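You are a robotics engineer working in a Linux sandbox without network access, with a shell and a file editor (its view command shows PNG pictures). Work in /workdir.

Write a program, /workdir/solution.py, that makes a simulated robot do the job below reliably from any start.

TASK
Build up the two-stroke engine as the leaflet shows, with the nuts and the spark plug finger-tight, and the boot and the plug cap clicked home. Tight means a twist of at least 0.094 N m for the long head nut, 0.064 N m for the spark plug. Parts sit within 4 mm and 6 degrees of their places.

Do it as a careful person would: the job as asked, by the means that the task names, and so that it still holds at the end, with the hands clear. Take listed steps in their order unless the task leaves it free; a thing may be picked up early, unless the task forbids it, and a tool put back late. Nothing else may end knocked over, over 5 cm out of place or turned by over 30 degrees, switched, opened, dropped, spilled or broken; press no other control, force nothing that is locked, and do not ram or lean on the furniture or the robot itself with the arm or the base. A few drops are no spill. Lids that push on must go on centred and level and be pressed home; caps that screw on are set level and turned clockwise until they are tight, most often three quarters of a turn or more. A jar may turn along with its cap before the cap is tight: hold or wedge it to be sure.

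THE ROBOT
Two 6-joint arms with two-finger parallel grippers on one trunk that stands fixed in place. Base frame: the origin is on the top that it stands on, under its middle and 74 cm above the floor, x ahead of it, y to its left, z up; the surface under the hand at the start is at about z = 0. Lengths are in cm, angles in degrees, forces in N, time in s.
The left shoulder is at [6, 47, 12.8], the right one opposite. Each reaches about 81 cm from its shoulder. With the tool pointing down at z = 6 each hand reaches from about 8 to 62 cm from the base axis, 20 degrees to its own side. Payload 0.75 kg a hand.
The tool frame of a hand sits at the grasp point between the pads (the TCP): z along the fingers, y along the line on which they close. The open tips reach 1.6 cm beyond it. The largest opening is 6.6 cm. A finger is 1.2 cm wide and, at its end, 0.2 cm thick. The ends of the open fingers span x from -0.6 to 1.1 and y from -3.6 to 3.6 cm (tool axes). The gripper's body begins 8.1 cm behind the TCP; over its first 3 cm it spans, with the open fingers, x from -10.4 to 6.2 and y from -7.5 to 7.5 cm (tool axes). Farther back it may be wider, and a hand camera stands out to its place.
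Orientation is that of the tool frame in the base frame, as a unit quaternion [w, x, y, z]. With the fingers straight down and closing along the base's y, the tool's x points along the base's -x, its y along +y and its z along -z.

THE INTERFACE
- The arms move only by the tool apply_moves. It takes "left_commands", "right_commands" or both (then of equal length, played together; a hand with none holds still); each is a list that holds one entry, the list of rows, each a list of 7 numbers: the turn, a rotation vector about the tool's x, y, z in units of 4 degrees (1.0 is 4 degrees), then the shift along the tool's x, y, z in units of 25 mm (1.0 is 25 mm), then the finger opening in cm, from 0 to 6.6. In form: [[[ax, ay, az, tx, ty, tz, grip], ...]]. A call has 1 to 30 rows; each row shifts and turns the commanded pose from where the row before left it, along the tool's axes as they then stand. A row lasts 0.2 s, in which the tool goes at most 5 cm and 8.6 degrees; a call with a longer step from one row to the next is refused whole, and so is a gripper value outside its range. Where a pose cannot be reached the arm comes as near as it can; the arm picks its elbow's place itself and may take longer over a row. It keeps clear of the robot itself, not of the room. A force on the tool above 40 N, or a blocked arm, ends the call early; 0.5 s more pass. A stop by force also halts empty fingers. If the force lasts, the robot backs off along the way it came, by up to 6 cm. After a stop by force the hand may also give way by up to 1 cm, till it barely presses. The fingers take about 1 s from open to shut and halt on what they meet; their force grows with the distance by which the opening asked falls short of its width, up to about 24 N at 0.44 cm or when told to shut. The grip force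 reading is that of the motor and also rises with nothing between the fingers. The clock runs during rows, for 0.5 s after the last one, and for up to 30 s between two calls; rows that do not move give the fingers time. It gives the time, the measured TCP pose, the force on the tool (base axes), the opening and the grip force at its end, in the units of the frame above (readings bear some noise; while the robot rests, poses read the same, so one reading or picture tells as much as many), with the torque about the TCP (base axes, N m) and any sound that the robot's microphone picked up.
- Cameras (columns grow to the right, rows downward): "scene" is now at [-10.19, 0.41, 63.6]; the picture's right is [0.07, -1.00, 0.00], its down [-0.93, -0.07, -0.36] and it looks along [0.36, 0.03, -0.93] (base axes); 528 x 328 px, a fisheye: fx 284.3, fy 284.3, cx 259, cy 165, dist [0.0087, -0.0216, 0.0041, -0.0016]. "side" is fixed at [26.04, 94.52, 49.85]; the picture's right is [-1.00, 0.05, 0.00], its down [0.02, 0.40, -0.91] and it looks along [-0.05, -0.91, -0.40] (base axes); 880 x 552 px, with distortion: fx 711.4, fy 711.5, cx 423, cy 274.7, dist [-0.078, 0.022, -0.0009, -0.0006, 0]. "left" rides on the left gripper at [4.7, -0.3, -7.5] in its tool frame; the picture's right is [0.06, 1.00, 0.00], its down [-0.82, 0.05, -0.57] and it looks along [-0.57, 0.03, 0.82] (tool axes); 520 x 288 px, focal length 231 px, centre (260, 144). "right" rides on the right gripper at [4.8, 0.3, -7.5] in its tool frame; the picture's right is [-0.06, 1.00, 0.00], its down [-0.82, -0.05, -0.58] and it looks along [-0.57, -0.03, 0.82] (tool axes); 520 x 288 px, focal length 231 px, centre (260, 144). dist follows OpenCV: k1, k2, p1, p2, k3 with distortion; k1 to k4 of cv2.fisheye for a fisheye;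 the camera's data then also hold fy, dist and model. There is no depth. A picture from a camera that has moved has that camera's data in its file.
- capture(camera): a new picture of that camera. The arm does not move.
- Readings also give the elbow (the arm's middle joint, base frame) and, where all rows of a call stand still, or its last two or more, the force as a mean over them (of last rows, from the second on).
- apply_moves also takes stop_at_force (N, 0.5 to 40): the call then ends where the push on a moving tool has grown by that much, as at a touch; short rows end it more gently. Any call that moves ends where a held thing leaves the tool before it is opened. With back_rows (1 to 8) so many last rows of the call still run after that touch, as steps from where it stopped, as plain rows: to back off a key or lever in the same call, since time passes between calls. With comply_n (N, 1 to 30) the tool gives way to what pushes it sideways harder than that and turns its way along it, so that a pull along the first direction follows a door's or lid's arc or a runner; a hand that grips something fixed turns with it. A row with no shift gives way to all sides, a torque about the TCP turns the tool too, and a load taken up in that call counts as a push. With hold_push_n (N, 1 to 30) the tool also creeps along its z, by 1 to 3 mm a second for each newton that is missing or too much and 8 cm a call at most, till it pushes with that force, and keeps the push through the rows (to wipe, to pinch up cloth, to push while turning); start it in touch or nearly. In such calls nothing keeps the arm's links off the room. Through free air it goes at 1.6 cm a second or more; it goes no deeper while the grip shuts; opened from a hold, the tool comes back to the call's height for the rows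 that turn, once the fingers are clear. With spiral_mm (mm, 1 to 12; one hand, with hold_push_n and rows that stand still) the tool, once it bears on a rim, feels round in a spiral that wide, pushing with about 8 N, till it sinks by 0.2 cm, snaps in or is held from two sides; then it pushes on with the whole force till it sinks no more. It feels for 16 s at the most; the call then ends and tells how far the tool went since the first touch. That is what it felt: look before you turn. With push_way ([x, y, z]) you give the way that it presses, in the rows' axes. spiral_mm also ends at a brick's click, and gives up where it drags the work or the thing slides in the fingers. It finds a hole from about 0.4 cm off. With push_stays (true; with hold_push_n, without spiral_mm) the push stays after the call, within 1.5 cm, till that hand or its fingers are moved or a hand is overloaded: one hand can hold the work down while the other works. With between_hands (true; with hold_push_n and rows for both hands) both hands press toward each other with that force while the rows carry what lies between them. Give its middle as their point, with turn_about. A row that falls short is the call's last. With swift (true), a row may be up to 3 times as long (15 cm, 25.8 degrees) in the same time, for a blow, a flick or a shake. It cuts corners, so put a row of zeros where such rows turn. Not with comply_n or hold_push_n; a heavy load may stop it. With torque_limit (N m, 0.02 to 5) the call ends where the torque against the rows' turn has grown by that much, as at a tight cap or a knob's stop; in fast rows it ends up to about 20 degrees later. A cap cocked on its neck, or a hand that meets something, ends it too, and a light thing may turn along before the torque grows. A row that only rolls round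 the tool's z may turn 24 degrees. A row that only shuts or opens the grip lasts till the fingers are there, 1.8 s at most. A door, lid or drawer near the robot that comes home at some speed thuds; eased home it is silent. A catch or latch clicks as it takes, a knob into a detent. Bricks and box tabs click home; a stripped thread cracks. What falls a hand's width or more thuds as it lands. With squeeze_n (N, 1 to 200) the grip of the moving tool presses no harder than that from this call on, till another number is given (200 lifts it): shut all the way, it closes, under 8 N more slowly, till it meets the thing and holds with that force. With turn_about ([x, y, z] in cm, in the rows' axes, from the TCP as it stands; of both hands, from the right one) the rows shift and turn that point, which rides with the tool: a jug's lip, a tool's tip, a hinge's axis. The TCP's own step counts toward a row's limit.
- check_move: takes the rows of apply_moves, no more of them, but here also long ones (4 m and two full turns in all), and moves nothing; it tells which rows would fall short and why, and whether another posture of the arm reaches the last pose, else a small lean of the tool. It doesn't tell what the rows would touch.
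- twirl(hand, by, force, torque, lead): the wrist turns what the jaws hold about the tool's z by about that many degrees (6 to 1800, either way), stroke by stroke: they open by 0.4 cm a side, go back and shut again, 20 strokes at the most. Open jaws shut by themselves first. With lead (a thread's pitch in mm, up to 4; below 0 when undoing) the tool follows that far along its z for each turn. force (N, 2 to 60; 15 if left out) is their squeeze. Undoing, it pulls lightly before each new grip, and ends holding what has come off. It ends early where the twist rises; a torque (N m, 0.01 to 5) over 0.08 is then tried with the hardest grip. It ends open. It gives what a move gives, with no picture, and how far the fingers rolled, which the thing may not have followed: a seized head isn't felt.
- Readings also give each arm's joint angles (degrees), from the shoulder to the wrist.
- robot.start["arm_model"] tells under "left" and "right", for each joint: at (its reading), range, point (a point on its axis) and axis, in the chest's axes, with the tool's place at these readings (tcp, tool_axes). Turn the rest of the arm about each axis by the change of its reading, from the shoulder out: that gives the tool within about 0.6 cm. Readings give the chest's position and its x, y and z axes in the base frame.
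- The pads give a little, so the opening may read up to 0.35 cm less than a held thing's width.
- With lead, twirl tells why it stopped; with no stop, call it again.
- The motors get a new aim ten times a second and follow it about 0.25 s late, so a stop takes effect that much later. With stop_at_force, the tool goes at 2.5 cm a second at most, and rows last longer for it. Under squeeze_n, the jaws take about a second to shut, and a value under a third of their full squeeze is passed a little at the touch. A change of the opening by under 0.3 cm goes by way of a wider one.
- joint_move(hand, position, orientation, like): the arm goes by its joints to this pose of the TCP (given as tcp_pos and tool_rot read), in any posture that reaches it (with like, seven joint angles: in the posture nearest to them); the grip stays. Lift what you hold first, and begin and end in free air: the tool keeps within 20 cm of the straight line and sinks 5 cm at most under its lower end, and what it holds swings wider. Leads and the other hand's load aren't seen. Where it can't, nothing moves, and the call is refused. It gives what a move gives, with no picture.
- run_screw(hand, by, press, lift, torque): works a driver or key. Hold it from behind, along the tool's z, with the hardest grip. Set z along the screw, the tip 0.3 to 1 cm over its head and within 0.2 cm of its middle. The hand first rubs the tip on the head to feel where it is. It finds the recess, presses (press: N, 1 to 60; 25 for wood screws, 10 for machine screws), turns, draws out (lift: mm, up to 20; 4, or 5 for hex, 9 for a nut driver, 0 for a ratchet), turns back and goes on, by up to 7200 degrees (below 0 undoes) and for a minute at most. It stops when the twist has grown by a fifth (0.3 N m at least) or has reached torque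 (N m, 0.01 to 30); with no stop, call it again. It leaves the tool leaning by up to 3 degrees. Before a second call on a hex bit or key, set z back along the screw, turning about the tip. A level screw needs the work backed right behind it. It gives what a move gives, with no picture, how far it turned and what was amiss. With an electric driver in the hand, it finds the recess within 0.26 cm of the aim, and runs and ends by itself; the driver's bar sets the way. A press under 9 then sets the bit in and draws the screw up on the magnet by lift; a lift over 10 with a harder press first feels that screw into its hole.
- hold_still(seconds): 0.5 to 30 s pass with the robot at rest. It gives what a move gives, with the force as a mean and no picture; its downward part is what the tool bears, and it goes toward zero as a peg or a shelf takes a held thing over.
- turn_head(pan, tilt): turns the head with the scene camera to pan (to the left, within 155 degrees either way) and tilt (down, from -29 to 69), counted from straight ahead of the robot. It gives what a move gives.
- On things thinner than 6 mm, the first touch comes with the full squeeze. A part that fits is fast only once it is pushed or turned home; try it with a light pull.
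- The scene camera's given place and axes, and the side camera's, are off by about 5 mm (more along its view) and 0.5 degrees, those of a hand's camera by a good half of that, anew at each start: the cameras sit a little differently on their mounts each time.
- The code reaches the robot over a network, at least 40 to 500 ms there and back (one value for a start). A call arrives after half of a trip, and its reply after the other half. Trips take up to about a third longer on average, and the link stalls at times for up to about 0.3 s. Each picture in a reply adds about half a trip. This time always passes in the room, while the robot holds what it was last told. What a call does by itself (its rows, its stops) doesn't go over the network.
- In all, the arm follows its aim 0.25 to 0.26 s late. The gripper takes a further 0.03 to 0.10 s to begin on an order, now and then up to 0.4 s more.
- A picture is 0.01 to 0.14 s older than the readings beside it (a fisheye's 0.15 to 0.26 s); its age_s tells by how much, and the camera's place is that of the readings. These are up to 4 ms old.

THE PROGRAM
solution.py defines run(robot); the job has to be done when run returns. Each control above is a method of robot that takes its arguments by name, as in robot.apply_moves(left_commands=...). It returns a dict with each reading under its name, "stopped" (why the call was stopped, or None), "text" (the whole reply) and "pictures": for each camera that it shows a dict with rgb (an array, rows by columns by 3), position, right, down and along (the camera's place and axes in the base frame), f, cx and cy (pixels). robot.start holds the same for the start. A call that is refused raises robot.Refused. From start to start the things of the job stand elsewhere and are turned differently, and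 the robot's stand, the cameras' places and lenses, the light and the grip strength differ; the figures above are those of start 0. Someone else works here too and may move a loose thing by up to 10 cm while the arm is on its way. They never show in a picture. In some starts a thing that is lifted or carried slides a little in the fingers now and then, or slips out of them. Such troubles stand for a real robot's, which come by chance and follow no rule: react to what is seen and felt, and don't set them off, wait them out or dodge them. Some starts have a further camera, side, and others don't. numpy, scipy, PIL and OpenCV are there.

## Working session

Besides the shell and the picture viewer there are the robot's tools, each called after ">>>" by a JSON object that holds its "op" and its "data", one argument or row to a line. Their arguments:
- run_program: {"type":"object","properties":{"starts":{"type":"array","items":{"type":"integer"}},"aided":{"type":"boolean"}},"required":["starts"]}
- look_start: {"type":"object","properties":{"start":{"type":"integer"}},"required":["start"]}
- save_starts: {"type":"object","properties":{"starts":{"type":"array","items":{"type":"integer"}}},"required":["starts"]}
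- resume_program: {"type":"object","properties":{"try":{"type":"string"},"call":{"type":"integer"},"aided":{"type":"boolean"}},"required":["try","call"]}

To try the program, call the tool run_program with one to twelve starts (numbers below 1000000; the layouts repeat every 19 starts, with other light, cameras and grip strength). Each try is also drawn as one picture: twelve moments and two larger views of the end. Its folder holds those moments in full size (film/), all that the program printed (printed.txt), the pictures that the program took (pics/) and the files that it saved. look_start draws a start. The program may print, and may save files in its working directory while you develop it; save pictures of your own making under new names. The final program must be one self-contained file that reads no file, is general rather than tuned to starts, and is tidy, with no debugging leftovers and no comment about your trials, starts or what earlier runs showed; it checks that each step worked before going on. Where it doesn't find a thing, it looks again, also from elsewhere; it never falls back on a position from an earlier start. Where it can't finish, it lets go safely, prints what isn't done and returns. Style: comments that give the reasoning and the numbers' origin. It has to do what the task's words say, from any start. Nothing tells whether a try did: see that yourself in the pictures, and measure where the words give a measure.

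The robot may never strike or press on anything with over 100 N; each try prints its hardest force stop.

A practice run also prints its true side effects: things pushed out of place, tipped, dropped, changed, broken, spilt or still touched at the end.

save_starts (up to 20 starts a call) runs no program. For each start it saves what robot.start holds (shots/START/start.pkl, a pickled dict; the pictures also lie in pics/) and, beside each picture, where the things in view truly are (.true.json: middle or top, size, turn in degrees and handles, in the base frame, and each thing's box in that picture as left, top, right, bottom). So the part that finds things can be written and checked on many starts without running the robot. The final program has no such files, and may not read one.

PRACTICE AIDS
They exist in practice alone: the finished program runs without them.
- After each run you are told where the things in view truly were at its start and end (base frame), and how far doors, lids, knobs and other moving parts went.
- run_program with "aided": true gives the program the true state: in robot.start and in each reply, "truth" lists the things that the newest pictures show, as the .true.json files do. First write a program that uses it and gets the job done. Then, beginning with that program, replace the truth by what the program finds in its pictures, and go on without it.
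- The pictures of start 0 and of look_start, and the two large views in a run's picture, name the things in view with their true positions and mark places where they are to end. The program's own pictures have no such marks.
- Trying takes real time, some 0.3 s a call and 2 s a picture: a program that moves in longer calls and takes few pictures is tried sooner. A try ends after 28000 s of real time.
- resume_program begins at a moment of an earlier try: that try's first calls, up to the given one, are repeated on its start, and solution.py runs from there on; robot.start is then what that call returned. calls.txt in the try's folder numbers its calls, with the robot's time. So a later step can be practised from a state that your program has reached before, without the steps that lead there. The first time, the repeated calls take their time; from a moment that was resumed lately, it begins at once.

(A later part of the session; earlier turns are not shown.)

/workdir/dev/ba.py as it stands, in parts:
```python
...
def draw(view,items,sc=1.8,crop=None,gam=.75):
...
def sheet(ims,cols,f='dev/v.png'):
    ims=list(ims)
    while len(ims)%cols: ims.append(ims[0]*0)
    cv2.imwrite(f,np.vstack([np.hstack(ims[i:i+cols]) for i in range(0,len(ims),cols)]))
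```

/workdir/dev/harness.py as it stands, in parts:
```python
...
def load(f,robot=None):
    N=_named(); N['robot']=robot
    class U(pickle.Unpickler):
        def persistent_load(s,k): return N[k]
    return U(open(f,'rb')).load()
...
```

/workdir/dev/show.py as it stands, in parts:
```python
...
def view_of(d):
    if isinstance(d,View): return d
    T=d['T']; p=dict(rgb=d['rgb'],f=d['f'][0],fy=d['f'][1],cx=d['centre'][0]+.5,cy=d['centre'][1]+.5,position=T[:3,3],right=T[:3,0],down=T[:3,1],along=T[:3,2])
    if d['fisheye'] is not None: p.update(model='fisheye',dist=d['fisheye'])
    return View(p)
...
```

```bash
cd /workdir; cat dev/mock.py; ls runs | head -80
```

```text
# offline stand-in for the robot: sticky joints, rule-based contacts, ray-cast pictures
TRUE={'green base gasket':'green gasket','copper head gasket':'copper gasket','finned cylinder barrel':'barrel','cylinder head':'head','thick head washer':'washer','reed valve block':'reed block','long head nut':'nut','spark plug':'spark plug','red plug cap':'plug cap','rubber inlet boot':'boot'}
LEAF=list(zip([20.16,20.75,20.25,19.45,20.32,18.5,19.6,20.15,19.71,20.87,20.88,19.99,19.39,20.32,20.62,20.6,20.2,19.55,21.18],[-3.62,-1.67,-6.31,-4.3,0.01,7.27,-0.85,-2.06,-4.44,-2.21,-0.5,-8.46,2.89,-0.02,-2.01,3.53,-0.02,-1.57,-2.39]))
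COL={'grey':(135,135,132),'blue':(60,75,110),'mat':(62,100,88),'wood':(175,135,80),'green':(50,110,70),'copper':(170,95,55),'brass':(175,140,50),'red':(170,35,30),'black':(35,35,35),'white':(215,212,205),'steel':(150,150,150)}
class MockRefused(Exception): pass
class Obj:
    def __init__(s,name,shape,T): s.name,s.shape,s.T,s.hand,s.seat,s.turned,s.click=name,shape,T,None,None,0,False
def true_poses(n):
    import json,glob
    T={}
    for f in glob.glob(f'/workdir/shots/{n}/pics/*.true.json'):
        for t in json.load(open(f))['things']: T[t['name'],tuple(t['centre'])]=t
    T=list(T.values()); g=[t for t in T if t['name'].startswith('green')][0]['centre']; E=pose((g[0]+6,g[1]-30,0)); out=[]
    for i in range(4): out.append(('washer',E@pose((-7.5,-17.5-5*i,1.8))))
    for t in T:
        if t['name'] in TRUE and 'washer' not in t['name']:
            k=TRUE[t['name']]; sh=SHAPES[k]; best=None; c=np.array(t['centre'])
            for az in ([0] if t['tilt']<2 else range(0,360,90 if t['tilt']>40 else 10)):
                R=turn((t['yaw']+90)*Z)@turn(t['tilt']*(turn(az*Z)@X))
                P=pose(c,R)@pose(-sh.middle); p=place(P,sh.skin(.4)); b=place(inv(E),p); on=((b[:,:2]>MAT_LOW[:2])&(b[:,:2]<MAT_HIGH[:2])).all(1)
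                low=(p[:,2]-.9*on).min() if 'gasket' not in k else 0
                if best is None or abs(low)<abs(best[0]): best=(low,P)
            out.append((k,pose(-best[0]*Z)@best[1]))
    while sum(k=='nut' for k,_ in out)<4: out.append(('nut',E@pose((8.5,-3,.9))))
    return E,out
class Mock:
    Refused=MockRefused
    def __init__(s,n,seed=0,render=True):
        s.n=n; s.rng=rng=np.random.default_rng(seed*100+n); s.render=render; s.clock=0; s.calls=0; s.pics=0; s.events=[]; s.hooks=[]
        st=pickle.load(open(f'/workdir/shots/{n}/start.pkl','rb')); s.st=st; s.E,parts=true_poses(n)
        s.fixed=[Obj('bench',BENCH,s.E),Obj('crankcase',CRANKCASE,s.E),Obj('leaflet',LEAFLET,s.E@pose((*LEAF[n],0))),Obj('mast',MAST,np.eye(4))]+[Obj('base',ARM_BASE,pose((6,y,0))) for y in(47,-47)]
        s.parts=[Obj(k,SHAPES[k],T) for k,T in parts]; s.A={}; s.head=st['head pan, tilt']; s.camerr=np.r_[rng.normal(size=3)*.4,rng.normal(size=3)*.4]
        for side in('left','right'):
            q=np.delete(st[side+'_joint angles'],2)*((-1,1,1,-1,1,-1) if side=='left' else 1); sh=np.array([6,47 if side=='left' else -47,12.8])
            nominal=inv(read_pose(st,side))@View(st['pictures'][side]).T
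            s.A[side]=dict(q=q,sh=sh,aim=pose(forward(sh,q)[0][:3,3]+.8*Z,DOWN),err=rng.normal(size=6)*1.3,nominal=nominal,mount=nudged(nominal,np.r_[rng.normal(size=3)*.2,rng.normal(size=3)*.25]),w=6.6,held=None,fr=DRAG[10:]*rng.uniform(.8,1.2,6),g=DRAG[:4]*rng.uniform(.8,1.2,4),tq=np.zeros(3),F=np.zeros(3),gf=0)
        s.start=s.reply(); s.start['pictures']={k:s.picture(k) for k in('scene','left','right')}
    def tool(s,side,q=None): a=s.A[side]; return forward(a['sh'],(a['q'] if q is None else q)+a['err'])[0]
    def reply(s,stopped=None,text=''):
        r=dict(stopped=stopped,text=text,clock=round(s.clock,1),pictures={}); r['head pan, tilt']=s.head; s.calls+=1
        for side,a in s.A.items():
            T=forward(a['sh'],a['q'])[0]; x,y,z,w=Rotation.from_matrix(T[:3,:3]).as_quat()
            r.update({side+'_tcp_pos':T[:3,3].round(2).tolist(),side+'_tool_rot':np.round([w,x,y,z],3).tolist(),side+'_wrist_force':(a['F']+s.rng.normal(size=3)*3).tolist(),side+'_ft_torque':(a['tq']+s.rng.normal(size=3)*.02).tolist(),side+'_grip_width':round(a['w'],2),side+'_grasp_force':a['gf'],side+'_joint angles':np.insert(a['q']*((-1,1,1,-1,1,-1) if side=='left' else 1),2,0).round(1).tolist()})
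        for h in s.hooks: h(s)
        return r
    def note(s,t):
        if not s.events or s.events[-1][1]!=t: s.events.append((s.calls,t)); print(f'      MOCK[{s.calls}]',t,flush=True)
    def seats(s,o):
        done={p.name:p for p in s.parts if p.seat is not None}; E=s.E; k=o.name
        if k=='reed block': return [(E@pose(np.array(INLET)-2.47*Z),2.5,.17)]
        if k=='boot': return [(done['reed block'].T@pose(3.85*Z),.95,.17)] if 'reed block' in done else []
        if k=='washer': return [(E@pose((*p,20.95)),1.1,.11) for p in STUDS]
        if k=='nut': return [(E@pose((*p,21.25)),.8,.13) for p in STUDS]
        if k=='spark plug': return [(done['head'].T@pose(1.7*Z),1.1,.14)] if 'head' in done else []
        if k=='plug cap': return [(done['spark plug'].T@pose(2.7*Z),3.9,.15)] if 'spark plug' in done else []
        z={'green gasket':11.2,'barrel':11.37,'copper gasket':17.97,'head':18.14}[k]; return [(E@pose(z*Z),STUD_TOP-z,.15)]
    def floor(s,o,T):
        p=place(T,o.shape.skin(.5)); b=place(inv(s.E),p); on=((b[:,:2]>MAT_LOW[:2])&(b[:,:2]<MAT_HIGH[:2])).all(1); return (p[:,2]-.9*on).min()
    def contact(s,o,T,push):
        """the pose that the held part is stopped at"""
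        for seat,entry,play in s.seats(o):
            d=T[:3,3]-seat[:3,3]; lat=np.linalg.norm(d[:2])
            if o.seat is not None and np.linalg.norm(o.seat[:3,3]-seat[:3,3])<.5 or lat<1 and -1<d[2]<entry and T[2,2]>.9:
                if d[2]>=entry and not o.turned>90 and not o.click: o.seat=None; return T
                if o.seat is None and lat>play: return pose((entry-d[2])*Z)@T
                o.seat=seat; low=0
                if o.name in THREAD: low=max(0,THREAD[o.name][0]-o.turned/360*THREAD[o.name][1])
                if o.name in('boot','plug cap') and not o.click:
                    low=.25
                    if d[2]<-.05: o.click=True; low=0; s.sound='snap'
                z=low if o.click or o.turned>90 else max(d[2],low)
                return pose(seat[:3,3]+z*Z+np.r_[d[:2]*min(1,.05/max(lat,1e-6)),0],T[:3,:3])
        return pose(max(0,-s.floor(o,T))*Z)@T
    def pinched(s,side):
        F=inv(s.tool(side)); best=None
        for o in s.parts:
            if np.linalg.norm(place(F@o.T,o.shape.middle)-PINCH)<o.shape.radius+1:
                p=place(F@o.T,o.shape.skin(.12)); p=p[(p[:,2]<1.6)&(p[:,2]>-.5)&(p[:,0]>-.11-.36*(1.6-p[:,2]))&(p[:,0]<.87+.197*(1.6-p[:,2]))&(abs(p[:,1])<s.A[side]['w']/2+.15)]
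                if len(p)>3:
                    e=.1*(1.6-p[:,2]); hi,lo=(p[:,1]-e).max(),(p[:,1]+e).min()
                    if hi-lo>.15 and(best is None or hi-lo>best[1]): best=(o,hi-lo,(hi+lo)/2)
        return best
    def drop(s,o):
        if o.seat is not None:
            if o.name not in THREAD and(o.click or o.name not in('boot','plug cap')): o.T=pose(o.seat[:3,3],swing(o.T[:3,2],Z)@o.T[:3,:3])
            else: o.T=pose(np.r_[o.seat[:2,3],o.T[2,3]],swing(o.T[:3,2],Z)@o.T[:3,:3])
            return
        h=s.floor(o,o.T); N=ConvexHull(o.shape.points).equations[:,:3]@o.T[:3,:3].T; n=N[np.argmin(N[:,2])]; c=place(o.T,o.shape.middle)
        o.T=pose(c,swing(n,-Z))@pose(-c)@o.T; o.T=pose(-s.floor(o,o.T)*Z)@o.T
        s.note(f'{o.name} let go {h:.2f} over the floor, rocks {angle(n,-Z):.0f} deg')
    def jaws(s,side,g):
        a=s.A[side]; o=a['held']
        if o is not None and g>a['w']: a['held']=o.hand=None; a['gf']=0; s.drop(o) if not any(b['held'] is o for b in s.A.values()) else None
        elif o is not None: return
        p=s.pinched(side) if g<a['w'] else None
        if p and p[1]>g:
            o=p[0]; F=s.tool(side)
            if o.seat is None: o.T=pose(-F[:3,1]*p[2])@o.T
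            if abs(p[2])>.35: s.note(f'{o.name} shoved {p[2]:.2f} by the jaws')
            a.update(held=o,rel=inv(F)@o.T,w=p[1]-.04,gf=26); o.hand=side
        else: a['w']=g; a['gf']=0
    def servo(s,side):
        a=s.A[side]; qa=inverse(a['sh'],a['aim']); q=a['q']
        if np.abs(forward(a['sh'],qa)[0]-a['aim']).max()>.05 or (qa<(-175,-104,2,-175,-105,-175)).any() or (qa>(175,70,178,175,126,175)).any(): return False
        if np.abs(qa-q).max()>45: s.note('JOINT JUMP %s'%(qa-q).round())
        fake=Par(); fake.shoulder=a['sh']; fake.drag_terms=lambda q,w:Arm.drag_terms(fake,q,w); fake.jacobian=lambda q,p:Arm.jacobian(fake,q,p); fake.drag=np.r_[a['g'],np.zeros(12)]; fake.load=None
        o=a['held']; e=qa-Arm.lead(fake,q,push=np.r_[0,0,WEIGHTS.get(o.name,.1) if o and o.seat is None else 0,0,0,0])-q
        q=q+(np.abs(e)>a['fr']*1.05)*(e-np.sign(e)*a['fr']+s.rng.normal(size=6)*.05); a['F']=np.zeros(3); a['tq']=np.zeros(3)
        if o is not None:
            T=s.tool(side,q)@a['rel']; T2=s.contact(o,T,0)
            if o.name in THREAD and o.seat is not None and T2[2,3]-o.seat[2,3]<THREAD[o.name][0]+.08:
                dz=-rotvec(T2[:3,:3]@o.T[:3,:3].T)[2]; full=THREAD[o.name][0]/THREAD[o.name][1]*360; over=max(0,o.turned+dz-full); o.turned=min(o.turned+dz,full)
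                if over:
                    T2=pose(T2[:3,3],turn(min(over,1.2)*Z)@T2[:3,:3]); a['tq']=-Z*-min(over,1.2)*.3; s.tight=True
                    a['rel']=a['rel']@pose(R=turn(max(0,over-1.2)*Z)); T=s.tool(side,q)@a['rel']; T2=pose(T2[:3,3],o.T[:3,:3])
            d=offset(T2,T)
            if np.abs(d).max()>1e-3:
                a['F']=d[:3]*10
                if np.linalg.norm(d[:3])>1.6: s.note(f'{o.name} PRESSED {d[:3].round(1)}')
                q=inverse(a['sh'],T2@inv(a['rel']))-a['err']
            o.T=T2
        a['q']=q; return True
    def touch(s,side):
        a=s.A[side]; T=s.tool(side); f=FINGER_POINTS+(0,a['w']/2,0,0); L=np.vstack([BODY_POINTS,f,f*(1,-1,1,1)])[:,:3]; P=place(T,L); o=a['held']; groups=[('hand',P)]
        if o is not None and o.seat is None and not any(np.linalg.norm((o.T-x[0])[:2,3])<1 for x in s.seats(o)): groups.append((o.name,place(o.T,o.shape.skin(.6))))
        for who,P in groups:
            if P[:,2].min()<-.1: s.note(f'TOUCH {side} {who} table')
            for b in s.fixed+s.parts:
                if b is o: continue
                Q=place(inv(b.T),P); Q=Q[((Q>b.shape.low)&(Q<b.shape.high)).all(1)]
                if len(Q) and any(((Q@x.planes[:,:3].T+x.planes[:,3]).max(1)<-.12).any() for x in b.shape.solids): s.note(f'TOUCH {side} {who} {b.name}')
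    def apply_moves(s,left_commands=None,right_commands=None,swift=False,torque_limit=None,stop_at_force=None,squeeze_n=None,**o):
        assert not o,o
        cm={k:v[0] for k,v in(('left',left_commands),('right',right_commands)) if v}; s.sound=None; s.tight=False; k=3 if swift else 1; stopped=None; text=''
        for rows in cm.values():
            json.dumps(rows,allow_nan=False)
            if not 1<=len(rows)<=30: raise MockRefused('rows')
            for r in rows:
                if np.linalg.norm(r[3:6])*2.5>5*k or np.linalg.norm(r[:3])*4>(24 if not swift and not np.any(np.delete(r[:6],2)) else 8.6*k) or not 0<=r[6]<=6.6: raise MockRefused(f'row too long {r}')
        for i in range(len(rows)):
            for side,rows in cm.items():
                a=s.A[side]; r=np.array(rows[i]); old=a['aim']; a['aim']=old@pose(r[3:6]*2.5,turn(r[:3]*4)); w=a['w']; s.jaws(side,r[6])
                s.clock+=.2+(abs(a['w']-w)/6.6 if not r[:6].any() else 0)
                if not s.servo(side): a['aim']=forward(a['sh'],a['q'])[0]; text='short by'; s.note('OUT OF REACH')
                s.touch(side)
                if torque_limit and s.tight: stopped='torque'; a['aim']=forward(a['sh'],a['q'])[0]
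            if text or stopped: break
        s.clock+=.8
        return s.reply(stopped,text+(f'\nheard: {s.sound}' if s.sound else ''))
    def joint_move(s,hand,position,orientation,like=None):
        w,x,y,z=orientation; s.A[hand]['aim']=pose(position,Rotation.from_quat([x,y,z,w]).as_matrix()); s.servo(hand); s.clock+=1.5; return s.reply()
    def hold_still(s,seconds): s.clock+=seconds; return s.reply()
    def turn_head(s,pan,tilt): s.head=[pan,tilt]; s.clock+=1.5; r=s.reply(); return r
    def capture(s,camera): s.clock+=.4; s.pics+=1; s.calls+=1; return dict(pictures={camera:s.picture(camera)},text='')
    def picture(s,cam):
        p=dict(s.st['pictures'][cam])
        if cam=='scene':
            R=turn(s.head[0]*Z)@turn(s.head[1]*Y); T=pose(np.array([-12.3,0,60.3])+R@(-2.3,0,3)+(0,0,0),R@np.array([[0,0,1],[-1,0,0],[0,-1,0]])); T[:3,3]=s.st['pictures']['scene']['position']; true=nudged(T,s.camerr); items=[]
        else:
            a=s.A[cam]; T=forward(a['sh'],a['q'])[0]@a['nominal']; true=s.tool(cam)@a['mount']
        p.update(position=T[:3,3],right=T[:3,0],down=T[:3,1],along=T[:3,2])
        if not s.render: return p
        v=View(p); h,w=p['rgb'].shape[:2]; uv=np.stack(np.meshgrid(np.arange(w),np.arange(h)),-1).reshape(-1,2); rays=v.rays(uv+s.rng.uniform(-.3,.3,uv.shape))@true[:3,:3].T; eye=true[:3,3]
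        depth=np.where(rays[:,2]<-.01,-eye[2]/np.minimum(rays[:,2],-.01),1e3); P=eye+rays*depth[:,None]; table=(abs(P[:,1])<58)&(P[:,0]>-20)&(P[:,0]<74)
        col=np.where(table[:,None],np.array((165,128,78))*(1+.06*np.sin(P[:,:1]*7+np.sin(P[:,1:2]*.4)*2)),(110,112,100)); shade=np.ones(len(uv))
        items=[(o.shape,o.T,o.name) for o in s.fixed+s.parts if not(cam=='scene' and o.name=='mast')]+[(FINGERS[k],s.tool(side)@pose((0,k*a['w']/2,0)),'finger') for side,a in s.A.items() for k in(-1,1)]
        for sh,T,name in items:
            B=inv(T); e=place(B,eye); c=place(T,sh.middle)-eye; dist=np.linalg.norm(c); k=np.nonzero(rays@c>np.sqrt(max(dist**2-sh.radius**2,0))-1e3*(dist<sh.radius))[0]
            if not len(k): continue
            r=rays[k]@B[:3,:3].T; d,which=sh.entry(e,r); hit=d<depth[k]; k,d,which,r=k[hit],d[hit],which[hit],r[hit]; depth[k]=d
            for j in np.unique(which):
                so=sh.solids[j]; m=which==j; Q=e+r[m]*d[m,None]; D=Q@so.planes[:,:3].T+so.planes[:,3]; N=so.planes[D.argmax(1),:3]@T[:3,:3].T
                col[k[m]]=COL[{'finger':'black','boot':'black','leaflet':'white','mast':'black','base':'black'}.get(name,so.paint)]; shade[k[m]]=np.where(D.max(1)<-.01,.35,.72+.4*N@unit(np.array([.45,.3,.8])))
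        im=cv2.GaussianBlur((col*shade[:,None]).reshape(h,w,3).astype(np.float32),(0,0),.7)+s.rng.normal(size=(h,w,3))*2
        p['rgb']=im.clip(0,255).astype(np.uint8); return p
    def verdict(s):
        bad=[o.name for o in s.parts if o.seat is None or o.name in THREAD and o.turned<THREAD[o.name][0]/THREAD[o.name][1]*360-1 or o.name in('boot','plug cap') and not o.click]
        return f'layout {s.n}: '+('DONE' if not bad else 'NOT '+str(bad))+f' t={s.clock:.0f} calls={s.calls} pics={s.pics} events={[e for e in s.events if "let go" not in e[1]][:8]}'
THREAD={'nut':(.6,.1),'spark plug':(.8,.125)}
002_start1
003_start6
004_start0
005_start10
005_start13
006_start12
006_start2
006_start5
007_start2
007_start5
008_start12
008_start2
008_start5
008_start8
009_start12
009_start2
009_start5
009_start8
010_start8
011_start8
012_start8
013_start8
014_start19
014_start20
014_start22
014_start25
014_start26
014_start28
014_start29
014_start30
014_start32
014_start34
014_start35
014_start36
m_0
m_13
```

```bash
cd /workdir; for s in 2 5 8 12; do echo "== $s"; cat runs/009_start$s/printed.txt | grep -E "hover|released|in hand|above|lean" | sed -E 's/ +/ /g' | awk '{ if ($0 ~ /hover/) {match($0,/hover [a-z ]+ [0-9.]{1,4}/); printf "\n%s", substr($0,RSTART,RLENGTH)} else if ($0 ~ /in hand/) {match($0,/in hand [0-9.]{1,4}/); printf " | %s", substr($0,RSTART,RLENGTH)} else if ($0 ~ /above/) {match($0,/above [0-9.]+ [0-9.]{1,4}/); printf " | %s", substr($0,RSTART,RLENGTH)} else if ($0 ~ /released/) {match($0,/released [0-9.]{1,4}/); printf " | %s", substr($0,RSTART,RLENGTH)} else {match($0,/(left|right) lean [-0-9.]+/); printf "\n   %s", substr($0,RSTART,RLENGTH)} }' | paste -sd' ' | sed 's/  \+\(left\|right\)/\n\1/g'; done; grep -h -i "heard" runs/009_start2/replies.txt runs/013_start8/replies.txt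 | cut -c1-700 | head -4; grep -h -i "stopp" runs/013_start8/replies.txt | cut -c1-800 | head -3
```

```text
== 2

left lean 25.0 hover reed block 0.77 | in hand 0.79 | above 1.5 0.79 | above 0.45 0.78 | released 0.82
left lean 25.0 hover boot 0.61 | in hand 0.86 | above 1.5 0.83 | above 0.45 0.79 | released 0.80
left lean 20.0 hover green gasket 0.88 | in hand 0.74 | above 1.5 0.56 | above 0.45 0.68 | released 0.56
left lean 5.0 hover barrel 0.79 | in hand 0.72 | above 1.5 0.36 | above 0.45 0.36 | released 0.79
left lean 25.0 hover copper gasket 0.90 | in hand 0.84 | above 1.5 0.76 | above 0.45 0.82 | released 0.74
right lean 25.0 hover head 0.76 | in hand 0.76 | above 1.5 0.75 | above 0.45 0.75 | released 0.73
right lean 25.0 hover washer 0.89 | in hand 0.81 | above 1.5 0.93 | above 0.45 0.85 | released 0.87
right lean 25.0 hover washer 0.90 | in hand 0.89 | above 1.5 0.87 | above 0.45 0.89 | released 0.85
right lean 25.0 hover washer 0.91 | in hand 0.91 | above 1.5 0.92 | above 0.45 0.90 | released 0.86
right lean 25.0 hover washer 0.92 | in hand 0.91 | above 1.5 0.93 | above 0.45 0.90 | released 0.86
right lean 25.0 hover nut 0.56 | in hand 0.60 | above 1.5 0.30 | above 0.45 0.15 |  | released 0.36
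== 5

left lean 25.0 hover reed block 0.81 | in hand 0.80 | above 1.5 0.78 | above 0.45 0.79 | released 0.83
left lean 25.0 hover boot 0.80 | in hand 0.87 | above 1.5 0.82 | above 0.45 0.81 | released 0.83
left lean 20.0 hover green gasket 0.90 | in hand 0.76 | above 1.5 0.53 | above 0.45 0.61 | released 0.65
left lean 25.0 hover barrel 0.84 | in hand 0.73 | above 1.5 0.73 | above 0.45 0.73 | released 0.81
left lean 25.0 hover copper gasket 0.95 | in hand 0.89 | above 1.5 0.59 | above 0.45 0.68 | released 0.73
right lean 25.0 hover head 0.75 | in hand 0.75 | above 1.5 0.75 | above 0.45 0.74 | released 0.73
left lean 25.0 hover washer 0.91 | in hand 0.93 | above 1.5 0.88 | above 0.45 0.93 | released 0.87
left lean 25.0 hover washer 0.91 | in hand 0.93 | above 1.5 0.91 | above 0.45 0.83 | released 0.84
right lean 25.0 hover washer 0.90 | in hand 0.88 | above 1.5 0.92 | above 0.45 0.92 | released 0.87
right lean 25.0 hover washer 0.91 | in hand 0.92 | above 1.5 0.85 | above 0.45 0.86 | released 0.75
left lean 35.0 hover nut 0.68 | in hand 0.65 | above 1.5 0.28 | above 0.45 0.22 |  | released 0.53
== 8

left lean 25.0 hover reed block 0.76 | in hand 0.72 | above 1.5 0.75 | above 0.45 0.73 | released 0.80
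left lean 25.0 hover boot 0.70 | in hand 0.84 | above 1.5 0.83 | above 0.45 0.83 | released 0.80
left lean 20.0 hover green gasket 0.92 | in hand 0.80 | above 1.5 0.76 | above 0.45 0.77 | released 0.64
left lean 25.0 hover barrel 0.83 | in hand 0.76 | above 1.5 0.75 | above 0.45 0.75 | released 0.82
left lean 25.0 hover copper gasket 0.92 | in hand 0.86 | above 1.5 0.80 | above 0.45 0.80 | released 0.83
right lean 30.0 hover head 0.76 | in hand 0.76 | above 1.5 0.77 | above 0.45 0.76 | released 0.73
left lean 25.0 hover washer 0.91 | in hand 0.92 | above 1.5 0.85 | above 0.45 0.85 | released 0.84
right lean 25.0 hover washer 0.91 | in hand 0.91 | above 1.5 0.85 | above 0.45 0.86 | released 0.84
right lean 25.0 hover washer 0.91 | in hand 0.91 | above 1.5 0.86 | above 0.45 0.85 | released 0.80
right lean 35.0 hover washer 0.86 | in hand 0.77 | above 1.5 0.86 | above 0.45 0.87 | released 0.84
right lean -40.0 hover nut 0.55 | in hand 0.54 | above 1.5 0.52 | above 0.45 0.53 |  | released 0.61
== 12

left lean 25.0 hover reed block 0.85 | in hand 0.81 | above 1.5 0.78 | above 0.45 0.78 | released 0.82
left lean 25.0 hover boot 0.77 | in hand 0.76 | above 1.5 0.83 | above 0.45 0.81 | released 0.78
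left lean 20.0 hover green gasket 0.89 | in hand 0.74 | above 1.5 0.78 | above 0.45 0.76 | released 0.60
left lean 25.0 hover barrel 0.86 | in hand 0.78 | above 1.5 0.77 | above 0.45 0.78 | released 0.86
left lean 25.0 hover copper gasket 0.89 | in hand 0.84 | above 1.5 0.76 | above 0.45 0.75 | released 0.60
right lean 25.0 hover head 0.72 | in hand 0.76 | above 1.5 0.32 | above 0.45 0.32 | released 0.68
right lean 25.0 hover washer 0.81 | in hand 0.92 | above 1.5 0.79 | above 0.45 0.85 | released 0.68
right lean 25.0 hover washer 0.89 | in hand 0.90 | above 1.5 0.85 | above 0.45 0.91 | released 0.82
right lean 25.0 hover washer 0.91 | in hand 0.92 | above 1.5 0.88 | above 0.45 0.92 | released 0.85
right lean 25.0 hover washer 0.90 | in hand 0.90 | above 1.5 0.85 | above 0.45 0.85 | released 0.83
right lean 40.0 hover nut 0.45 | in hand 0.60 | above 1.5 0.53 | above 0.45 0.48 |  | released 0.44
71 apply_moves t=191.3 left_tcp_pos: [18.51, 10.09, 12.57] | left_tool_rot: [0.064, 0.945, -0.242, 0.211] | left_wrist_force: [0.2, 5.0, 5.2] | left_ft_torque: [-0.01, 0.0, -0.04] | left_grip_width: 3.15 | left_grasp_force: 30.1 | left_joint angles: [81.0, -0.9, 0.0, 115.2, -24.9, 51.3, -114.7] | left_elbow: [7.01, 41.6, 43.1] | left joints allow a turn about the tool's z of: [60.0, -290.0] | heard: snap
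123 apply_moves t=1133.1 left_tcp_pos: [34.77, 8.13, 27.23] | left_tool_rot: [-0.202, -0.584, 0.778, -0.117] | left_wrist_force: [-2.8, 1.7, 7.3] | left_ft_torque: [-0.03, 0.23, -0.08] | left_grip_width: 1.7 | left_grasp_force: 32.6 | left_joint angles: [43.4, 18.1, 0.0, 61.2, 25.2, 90.6, 119.6] | left_elbow: [16.99, 36.86, 39.4] | left joints allow a turn about the tool's z of: [290.0, -50.0] | heard: snap
30 apply_moves t=886.1 left_tcp_pos: [36.5, 9.6, 23.6] | left_tool_rot: [-0.029, -0.362, 0.932, 0.006] | left_wrist_force: [-1.0, 2.0, 0.0] | left_ft_torque: [0.1, 0.03, -0.04] | left_grip_width: 1.27 | left_grasp_force: 15.1 | left_joint angles: [49.5, 29.0, 0.0, 46.7, 3.1, 105.9, 92.8] | left_elbow: [18.57, 31.86, 36.27] | left joints allow a turn about the tool's z of: [260.0, -80.0] | stopped in row 5 (left hand): the torque grew by the amount asked; the commanded pose is now the measured one
86 apply_moves t=1058.6 left_tcp_pos: [34.33, 7.11, 25.92] | left_tool_rot: [0.035, 0.918, 0.364, -0.15] | left_wrist_force: [4.3, -3.9, 3.5] | left_ft_torque: [0.07, -0.03, -0.04] | left_grip_width: 0.91 | left_grasp_force: 18.5 | left_joint angles: [47.5, 32.3, 0.0, 38.4, 18.8, 110.7, -82.7] | left_elbow: [20.07, 31.68, 35.06] | left joints allow a turn about the tool's z of: [90.0, -250.0] | stopped in row 14 (left hand): the torque grew by the amount asked; the commanded pose is now the measured one
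```

```bash
cd /workdir; cat dev/tf.py; ls runs/013_start8 runs/014_start22; sed -E 's/ +/ /g' runs/013_start8/printed.txt | cut -c1-230 | tail -75
```

```text
import os
os.environ['OMP_NUM_THREADS']=os.environ['OPENBLAS_NUM_THREADS']='1'
exec(open('dev/dv.py').read()); exec(open('dev/harness.py').read()); exec(open('dev/mock.py').read().replace("true_poses","true_poses")); cv2.setNumThreads(1)
if 'q' in sys.argv[2:]: say=lambda *a:None
for n in map(int,sys.argv[1].split(',')):
    S,views=load(f'runs/014_start{n}/ck_survey.pkl'); t0=time.time(); F=Finder(S,views); E=engine_of(truth_of(n%19)); tr=truth_of(n%19); out=[]
    KIT=[('green gasket',(-6,30,1.9)),('copper gasket',(5.5,30,1.9))]+[('washer',(-7.5,-17.5-5*i,1.8)) for i in range(4)]
    for k,p in KIT:
        t=S.add(k,SHAPES[k],S.bench.T@pose(p),spread(.1,1)); F.explain(t.shape,t.T)
    print('start',n,'prep',round(time.time()-t0,1),'bench err',S.bench.T[:3,3]-E[:3,3])
    for k,c in(('barrel',1),('head',1),('reed block',1),('plug cap',1),('boot',1),('spark plug',1),('nut',4)):
        t1=time.time(); got=F.find(k,c)
        for t in got:
            m=place(E@inv(S.bench.T),t.middle); c_=min((x for x in tr if TRUE.get(x['name'])==k),key=lambda x:np.linalg.norm(x['centre']-m))
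            d=np.linalg.norm(m-c_['centre']); tilt=angle(t.T[:3,2],Z); bad=d>.6 or abs(tilt-c_['tilt'])>7
            print(f"   {'BAD ' if bad else ''}{k} s={t.score:.2f} d={d:.2f} tilt {tilt:.0f}/{c_['tilt']:.0f} yaw {np.degrees(np.arctan2(t.T[1,0],t.T[0,0]))-90:.0f}/{c_['yaw']:.0f} at {m} {time.time()-t1:.1f}s") if bad or 'q' not in sys.argv[2:] else out.append(f'{k[:4]} {t.score:.2f}/{d:.2f}')
        if len(got)<c: print('   MISSING',k,c-len(got))
    print('  ',' '.join(out),'time',round(time.time()-t0,1),flush=True); save((S,views),f'/tmp/found{n}.pkl')
runs/013_start8:
calls.txt
dbg
film
film.png
pics
printed.txt
replies.txt
solution.py

runs/014_start22:
calls.txt
ck_survey.pkl
dbg
film
film.png
log.txt
pics
printed.txt
replies.txt
solution.py
[25 859s] back (True, array([-0.13, 0.6 , -2.01, -0.13, 1.47, -0.27])) w 2.49 0.0 F [ 12.2 -14. 7.2] T [ 0.04 0.12 -0.08] 23.53 [([36.6, 9.0, 22.6], -119.0, 0)]
[26 865s] turn (True, array([ 0.02, 0.42, -1.81, 0.17, 0.79, 0.23])) w 1.27 11.4 F [ 7.6 -11.2 11.4] T [0.03 0.14 0.04] 23.48 [([36.6, 9.0, 22.5], -58.0, 0)]
[27 871s] back (True, array([-0.14, 0.37, -1.73, -0.12, 1.23, -0.13])) w 2.44 0.0 F [ 7.7 -8.3 3.9] T [ 0.1 0.02 -0.06] 23.38 [([36.6, 9.0, 22.5], -59.0, 0)]
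[28 878s] turn (True, array([-0. , 0.43, -1.95, 0.08, 1.22, 0.24])) w 1.4 17.4 F [ 7.2 -8.3 8.5] T [0.16 0.08 0.21] 23.32 [([36.6, 9.0, 22.4], 20.0, 0)]
[29 884s] back (True, array([-0.03, 0.43, -1.79, -0.01, 1.18, -0.25])) w 2.5 0.1 F [ 2.3 -3.4 1.8] T [ 0.1 0.02 -0.08] 23.39 [([36.6, 9.0, 22.4], 20.0, 0)]
 [30] stopped in row 5 (left hand): the torque grew by the amount asked; the commanded pose is now the measured one
[30 886s] turn (False, array([ 0.05, 0.42, -1.77, 0.09, 1.29, 247.63])) w 1.27 15.1 F [-1. 2. 0.] T [ 0.1 0.03 -0.04] 23.4 [([36.6, 9.0, 22.4], 14.0, 0)]
[31 887s] more 1 w 1.27 33.3 F [ 1.3 -2.1 1. ] T [ 0.12 -0.02 0.29] 23.4 [-0.03 -0. 0. 0.08 0.02 1.14] [([36.6, 9.0, 22.4], 14.0, 0)]
[32 888s] more 2 w 1.27 32.8 F [-1.5 0.7 0.1] T [ 0.03 -0.08 0.3 ] 23.39 [-0.03 -0.01 0. 0.1 0.01 1. ] [([36.6, 9.0, 22.4], 13.0, 0)]
[33 890s] more 3 w 1.27 32.9 F [-0.2 -1.1 0.2] T [ 0.06 -0.09 0.3 ] 23.39 [-0.04 -0.01 0.01 0.1 0.01 1.23] [([36.6, 9.0, 22.4], 12.0, 0)]
[34 891s] more 5 w 1.27 33.2 F [-3.4 2.6 -1. ] T [-0.14 -0.12 0.37] 23.4 [-0.03 -0.01 0.02 0.1 0.01 0.99] [([36.6, 9.0, 22.4], 10.0, 0)]
[35 892s] more 10 w 1.27 32.8 F [-1.4 -0.5 0.2] T [-0.19 0.11 0.4 ] 23.4 [-0. -0.02 0.04 0.01 0.02 1.4 ] [([36.6, 9.0, 22.4], 5.0, 0)]
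[36 893s] more 20 w 1.25 33.2 F [-10. 9.7 -2.9] T [-0.14 -0.15 0.43] 23.4 [ 0.03 -0.05 0.09 0.1 -0.08 1.54] [([36.6, 9.0, 22.4], 0.0, 0)]
[37 895s] more 40 w 1.33 33.3 F [ 1.5 -4.7 5.2] T [0.06 0.15 0.31] 23.4 [ 0.23 -0.08 0.15 0.05 -0.6 1.33] [([36.6, 9.0, 22.4], -1.0, 0)]
[40 898s] 0.08958844267242469 [36.59 9.01 22.97] [([36.6, 9.0, 22.4], -1.0, 0)]
[40 898s] spark plug left lean 25.0 3.48 0 0.3
[45 918s] hover spark plug 0.7604755190543667 [ 22.9 -10.61 4.33] [([22.9, -10.6, 4.3], 147.0, 0)] [0.02 0.02 0.03 0.11 0.11 0.56]
[46 921s] line miss [-0.02 0.02 -0.08 0.13 -0.03 -0.01]
[48 925s] settled [ 0.02 -0.03 0.13 -0.32 -0.14 -0.03]
[49 926s] width 0.94 32.7 of 1.08
[51 929s] lift miss [ 0.02 -0.14 0.43 -0.39 -0.08 0.04] local [-0.02 -0.13 -0.05 0.12 0.12 -0.11] in hand 0.6781501209385966 [ 0.05 -0.02 -0.09 -0.2 0.15 -0.14] [0.03 0.02 0.05 0.39 0.26 0.7 ]
[58 955s] [-0. 0.03 -0.11 0.16 0.18 -0.01]
[59 957s] press 0 [ 0.02 0.04 0.65 -0.04 0.16 0.19] [ 8.3 -5.5 5.3] [([34.5, 6.5, 23.6], 89.0, 0)]
[60 958s] press 3 [ 0.03 0.06 0.65 0.15 -0.04 0.11] [-7.4 5.9 -6.5] [([34.5, 6.5, 23.6], 89.0, 0)]
[61 960s] press 6 [ 0.03 0.07 0.63 0.34 -0.07 -0.2 ] [ 7.2 -7.3 10. ] [([34.5, 6.5, 23.6], 89.0, 0)]
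[62 960s] look 0.690116891035912 [ 0.05 0.04 0.67 0.23 -0.13 -0.12] [([34.5, 6.5, 23.6], 89.0, 0)] [34.59 6.47 23.88]
[63 964s] twist (True, array([ 0.12, 0.16, -0.2 , -0.28, 0.17, 0.15]), np.float64(19.872712318950487)) [ 0.06 0.03 0.66 0.5 -0.22 -19.99] [-1.2 0.2 1.4] [-0.15 -0.05 0.03] 0.94
[67 969s] released 0.5392303321528326 [ 0.02 0.08 0. -0.24 -0.05 -0.04] [([34.5, 6.5, 23.6], 69.0, 0)]
[67 969s] screw spark plug left -15 range 180 [-58.94 36.48 30.04 13.33 116.84 -97. ]
[71 983s] [-0.14 0.07 0.06 0.12 0.04 -0.19]
[72 990s] turn (True, array([ 0.36, -0.31, 0.29, -0.18, -0.11, -0.04])) w 0.95 16.4 F [-15.1 11.8 0.1] T [-0.01 -0.09 0.15] 25.67 [([34.5, 6.5, 23.6], -111.0, 0)]
[73 993s] back (True, array([-0.03, 0.4 , -0.85, -0.13, 0.43, -0.23])) w 2.27 0.0 F [-9.7 15.8 -9.7] T [-0.01 0.12 -0.1 ] 25.77 [([34.5, 6.5, 23.6], -111.0, 0)]
[74 1000s] turn (True, array([ 0.38, -0.16, 0.09, -0.1 , -0.01, -0.03])) w 0.97 9.0 F [-4.4 3.1 0.6] T [ 0.04 -0.01 0.18] 25.71 [([34.5, 6.5, 23.5], 71.0, 0)]
[75 1003s] back (True, array([-0.12, 0.23, -0.43, 0.12, 0.24, -0.24])) w 2.28 0.0 F [-9.9 15.3 -8.9] T [ 0. 0.08 -0.1 ] 25.8 [([34.5, 6.5, 23.5], 71.0, 0)]
[76 1010s] turn (True, array([ 0.35, 0.14, -0.5 , 0.03, 0.39, 0.06])) w 1.0 8.9 F [-13.2 11.6 -1.5] T [ 0. -0.06 0.18] 25.7 [([34.5, 6.5, 23.5], -106.0, 0)]
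[77 1014s] back (True, array([-0.14, 0.87, -1.64, 0.07, 1.06, -0.15])) w 2.28 0.1 F [-9.8 15.8 -9.8] T [-0.07 0.06 -0.12] 25.68 [([34.5, 6.5, 23.5], -106.0, 0)]
[78 1019s] turn (True, array([ 0.44, 0.33, -0.7 , -0.15, 0.61, 0.15])) w 0.94 18.5 F [-12.5 9.8 0.2] T [-0.04 -0.05 0.16] 25.64 [([34.5, 6.5, 23.4], 76.0, 0)]
[79 1022s] back (True, array([-0.14, 0.72, -1.2 , 0.04, 0.58, -0.42])) w 2.27 0.1 F [-10.2 15.9 -8.4] T [-0.05 0.09 -0.08] 25.76 [([34.5, 6.5, 23.4], 76.0, 0)]
[80 1028s] turn (True, array([ 0.3 , -0.11, -0.01, 0.14, -0.08, -0.14])) w 1.0 8.7 F [-13.9 10.6 -0.3] T [-0.04 -0.09 0.15] 25.63 [([34.5, 6.5, 23.3], -98.0, 0)]
[81 1032s] back (True, array([-0.14, 0.69, -1.43, -0.1 , 0.71, -0.34])) w 2.24 0.1 F [-9.5 15.7 -8.5] T [-0.02 0.04 -0.07] 25.54 [([34.5, 6.5, 23.3], -98.0, 0)]
[82 1038s] turn (True, array([ 0.43, 0.58, -1.23, -0.11, 0.89, -0.17])) w 0.94 18.7 F [-13.3 11. -1.2] T [-0.07 -0.11 0.16] 25.5 [([34.5, 6.6, 23.3], 83.0, 0)]
[83 1042s] back (True, array([-0.25, 0.01, -0.11, -0.21, -0.09, -0.26])) w 2.23 0.0 F [-10.1 15.6 -9.4] T [-0.07 0.09 -0.1 ] 25.59 [([34.5, 6.6, 23.3], 83.0, 0)]
[84 1048s] turn (True, array([ 0.43, 0.45, -1.05, 0.06, 0.7 , -0.14])) w 0.97 9.1 F [-13.7 10.4 -1.2] T [-0.03 -0.11 0.12] 25.5 [([34.5, 6.6, 23.2], -96.0, 0)]
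[85 1052s] back (True, array([-0.14, 0.56, -1.06, -0.03, 0.55, -0.36])) w 2.28 0.0 F [-9.9 15.3 -9.1] T [-0.01 0.13 -0.11] 25.5 [([34.5, 6.6, 23.2], -96.0, 0)]
 [86] stopped in row 14 (left hand): the torque grew by the amount asked; the commanded pose is now the measured one
[86 1059s] turn (False, array([ 0.35, 0.34, -0.68, -0.09, 0.38, 0.02])) w 0.91 18.5 F [ 4.3 -3.9 3.5] T [ 0.07 -0.03 -0.04] 25.47 [([34.5, 6.6, 23.1], 90.0, 0)]
[87 1060s] more 1 w 0.95 32.9 F [-10.2 10.6 -3.9] T [-0.1 -0.1 0.27] 25.47 [-0.01 0.33 -0.59 -0. 0.49 0.48] [([34.5, 6.6, 23.1], 90.0, 0)]
[88 1061s] more 2 w 0.95 33.1 F [-11.6 11.7 -6.1] T [-0.06 -0.12 0.28] 25.47 [ 0.02 0.46 -0.79 -0.09 0.66 0.59] [([34.5, 6.6, 23.1], 89.0, 0)]
[89 1062s] more 3 w 0.89 32.4 F [-12.8 13.1 -5.9] T [0.05 0.08 0.33] 25.48 [ 0.03 0.58 -0.99 -0.12 0.8 0.67] [([34.5, 6.6, 23.1], 89.0, 0)]
[90 1063s] more 5 w 0.92 32.9 F [-13. 13.4 -6. ] T [-0.04 -0.12 0.3 ] 25.48 [ 0. 0.48 -0.82 -0.08 0.64 0.74] [([34.5, 6.6, 23.1], 88.0, 0)]
[91 1064s] more 10 w 0.92 32.8 F [-12.4 11.7 -4.6] T [-0.05 -0.09 0.28] 25.47 [-0.06 0.87 -1.54 -0.08 1.15 0.67] [([34.5, 6.6, 23.1], 88.0, 0)]
[92 1066s] more 20 w 0.88 32.9 F [-10.3 12.4 -3.7] T [-0.1 -0.07 0.19] 25.45 [-0.15 0.55 -1.08 -0.03 0.76 0.47] [([34.5, 6.6, 23.1], 88.0, 0)]
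 [93] left hand out of reach, approached as far as the arm can: row 3 (row 3: joint 5 at its end (1 is at the shoulder); short by 0.1 cm and 3.0 degrees)
[93 1067s] more 40 w 0.94 33.2 F [ 6.1 -10.4 4.2] T [-0.24 -0.14 0.37] 25.43 [0. 0. 0. 0. 0. 0.] [([34.5, 6.6, 23.1], 88.0, 0)]
 [95] left hand out of reach, approached as far as the arm can: row 1 (row 1: joint 5 at its end (1 is at the shoulder); short by 0.6 cm and 2.0 degrees)
[96 1070s] 0.27208377329756583 [34.61 6.53 23.48] [([34.5, 6.6, 23.1], 88.0, 0)]
[97 1070s] [34.61 6.53 23.21]
[97 1070s] plug cap left lean 25.0 4.24 120 0.5
[101 1087s] hover plug cap 0.7102331313052195 [ 6.83 -19.27 2.7 ] [([6.8, -19.3, 2.7], -174.0, 0)] [0.04 0.04 0.05 0.42 0.4 0.99]
[102 1090s] line miss [-0.02 -0.03 -0.3 -0.01 0.09 0.06]
[104 1094s] settled [-0.03 -0.07 0.12 -0.3 0.14 0.03]
[105 1096s] width 1.71 33.1 of 1.84
[107 1098s] lift miss [-0.09 -0. 0.44 -0.38 0.03 -0.28] local [ 0. -0.14 0.25 -0.07 -0.09 0.03] in hand 0.6420943252330346 [ 0.1 -0.01 0.04 -0.14 -1.09 -0.09] [0.06 0.03 0.06 0.49 0.88 0.73]
[114 1117s] [ 0.06 -0.05 0.18 -0.05 -0.18 1. ]
[115 1119s] press 3.3 0 [ 0.08 -0.06 3.23 -0.17 -0.05 0.05] [ 0.4 0.3 -0.9] [([34.6, 6.6, 28.6], -170.0, 1)]
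[116 1121s] press 2.5 0 [ 0. -0.04 2.63 -0.26 -0.28 -0.18] [ 1.3 -1.4 1.3] [([34.5, 6.6, 28.0], -171.0, 1)]
[117 1123s] press 1.5 0 [-0.02 -0.04 1.69 -0.28 -0.27 0.11] [ 6.9 -7.5 8.2] [([34.5, 6.6, 27.0], -170.0, 1)]
[118 1125s] press 0.7 0 [-0.01 -0.04 0.63 -0.01 0.07 -0.06] [10. -8.1 7.6] [([34.5, 6.6, 25.9], -170.0, 1)]
[119 1127s] press 0.3 0 [-0.02 -0.03 0.27 -0.03 0.07 -0.16] [10. -7.2 8.7] [([34.5, 6.6, 25.6], -171.0, 1)]
[120 1128s] press 0 0 [-0.05 -0.02 0.07 -0.16 -0.01 0.04] [-2.9 3.7 -2. ] [([34.5, 6.6, 25.4], -170.0, 1)]
[121 1130s] press 0 4 [-0.03 0.03 0.03 0.11 -0.23 -0.17] [-5.5 4.1 -0.7] [([34.5, 6.7, 25.4], -171.0, 1)]
[122 1131s] press -0.3 4 [-0.03 0.03 0.03 -0.02 -0.4 -0.01] [-2.6 2.7 4. ] [([34.5, 6.7, 25.4], -171.0, 1)]
 [123] heard: snap
[123 1133s] press -0.3 8 [-0.07 0.01 -0.08 0.04 -0.35 -0. ] [-2.8 1.7 7.3] [([34.5, 6.6, 25.3], -171.0, 1)]
[127 1139s] released 0.749515152080347 [ 0.02 -0.02 0. 0.09 0.1 0.01] [([34.5, 6.6, 25.3], -171.0, 0)]
```

```bash
cd /workdir; for s in 2 5; do grep -n -A12 "hover nut" runs/009_start$s/printed.txt | sed -E 's/ +/ /g' | cut -c1-220; done; cat > dev/t4.py <<'EOF'
exec(open('dev/show.py').read().split("if __name__")[0])
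ims=[]
for run in ('009_start2','009_start5'):
    have=sorted(int(f.split('post')[1][:-4]) for f in glob.glob(f'runs/{run}/dbg/post*'))[-7:]
    for n in have[1:]:
        v=view_of(load(f'runs/{run}/dbg/pre{n}.pkl')[4]); d=load(f'runs/{run}/dbg/post{n}.pkl')
        ims.append(draw(v,[],2.4,(200,110,330,240),tag=str(n))); 
    for n in have[1:]:
        v=view_of(load(f'runs/{run}/dbg/pre{n}.pkl')[4]); d=load(f'runs/{run}/dbg/post{n}.pkl')
        ims.append(draw(v,d['items'],2.4,(200,110,330,240),tag=str(round(d['scores'].get('nut',0),2))))
sheet(ims,6)
EOF
python dev/t4.py
```

```text
146:[281 668s] hover nut 0.5638540470078235 [ 5.83 -15.64 1.15] [([5.8, -15.6, 1.2], -135.0, 0)] [0.03 0.03 0.03 0.4 0.41 1.24]
147-[282 671s] line miss [-0.15 0.15 0.22 0.24 0.15 0.03]
148-[285 675s] settled [-0.03 0.07 -0.04 -0.05 -0.23 0.14]
149-[286 676s] width 1.24 29.7 of 1.29
150-[288 679s] lift miss [ 0.04 0. -0.09 -0. 0.19 -0.17] local [ 0.06 -0.18 -0.04 0.1 0.29 0.09] in hand 0.60630951370308 [ 0.01 -0. -0. -0.1 -0.05 0.11] [0.05 0.02 0.05 0.61 1.23 0.71]
151-[291 693s] above 1.5 0.30895002895249113 0.5940187201339207 [-0.23 -0.15 0.1 0.09 0.16 0.15] [([21.4, 3.9, 24.4], -30.0, 2)] [21.36 3.86 25. ]
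152-[293 696s] above 0.45 0.15731453389512856 0.5791310150575819 [-0.02 0.02 -0.08 -0.04 -0.1 0.19] [([21.6, 4.0, 23.1], -30.0, 2)] [21.57 4.03 23.77]
153-[293 696s] settled [ 0.02 -0.02 -0.17 0.04 0.1 -0.19]
154-[293 696s] checkpoint nutabove
155-[294 698s] press 0 [-0.01 -0.04 1.08 0.02 -0.35 1.71] [ -5.2 -13.7 -4.2]
156-[295 700s] press 3 [-0.01 -0.04 1.08 -0.07 -0.3 2. ] [ 5.2 6. 12.9]
157-[296 701s] press 6 [ 0. -0.04 1.08 -0.24 -0.23 2.44] [ -5.7 -11. 4.4]
158-[297 701s] look 0.36969245259804706 [-0.02 -0.05 1.04 1.13 -1. 2.52] [([21.6, 4.0, 23.0], -28.0, 0)] [21.56 3.93 23.65]
148:[279 720s] hover nut 0.6827029567450706 [ 14.17 -21.45 1.18] [([14.2, -21.5, 1.2], -141.0, 0)] [0.03 0.02 0.03 0.24 0.27 0.5 ]
149-[280 724s] line miss [-0.01 -0.08 0.23 -0.13 -0.09 0.11]
150-[280 724s] settled [-0.01 -0.08 -0.07 -0.13 -0.09 0.11]
151-[281 726s] width 1.23 30.9 of 1.29
152-[283 729s] lift miss [-0.1 -0.19 1.2 -0.98 -0.11 -0.46] local [-0.06 0.01 -0.32 -0.19 0.22 0. ] in hand 0.6548399297537922 [-0.01 0.01 0.04 0.16 0.22 0.07] [0.04 0.02 0.06 0.58 0.58 0.64]
153-[286 744s] above 1.5 0.28246648349570047 0.44149591524354553 [-0.23 -0.13 0.18 -0.56 -0.01 -0.15] [([31.4, 8.8, 24.9], -29.0, 0)] [31.36 8.79 24.99]
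154-[288 747s] above 0.45 0.22275427871520845 0.29488071485085054 [ 0.08 0.04 0.1 -0.1 -0.09 0.18] [([31.8, 8.9, 23.7], -29.0, 0)] [31.67 8.94 23.86]
155-[293 757s] settled [-0.02 -0.02 0.06 0.01 -0.3 -0.68]
156-[293 757s] checkpoint nutabove
157-[294 759s] press 0 [-0.07 0.09 0.62 -0.35 0.47 1.67] [-1.7 6.1 -4.6]
158-[295 760s] press 3 [-0.08 0.08 0.6 -0.44 0.47 1.92] [-0.8 2. 5.3]
159-[296 762s] press 6 [-0.07 0.08 0.6 -0.54 0.4 2.27] [1. 1.6 7.2]
160-[297 762s] look 0.42229527987440146 [-0.07 0.08 0.59 -0.44 1.82 2.16] [([31.6, 9.0, 23.0], -27.0, 0)] [31.56 9.01 23.09]
```

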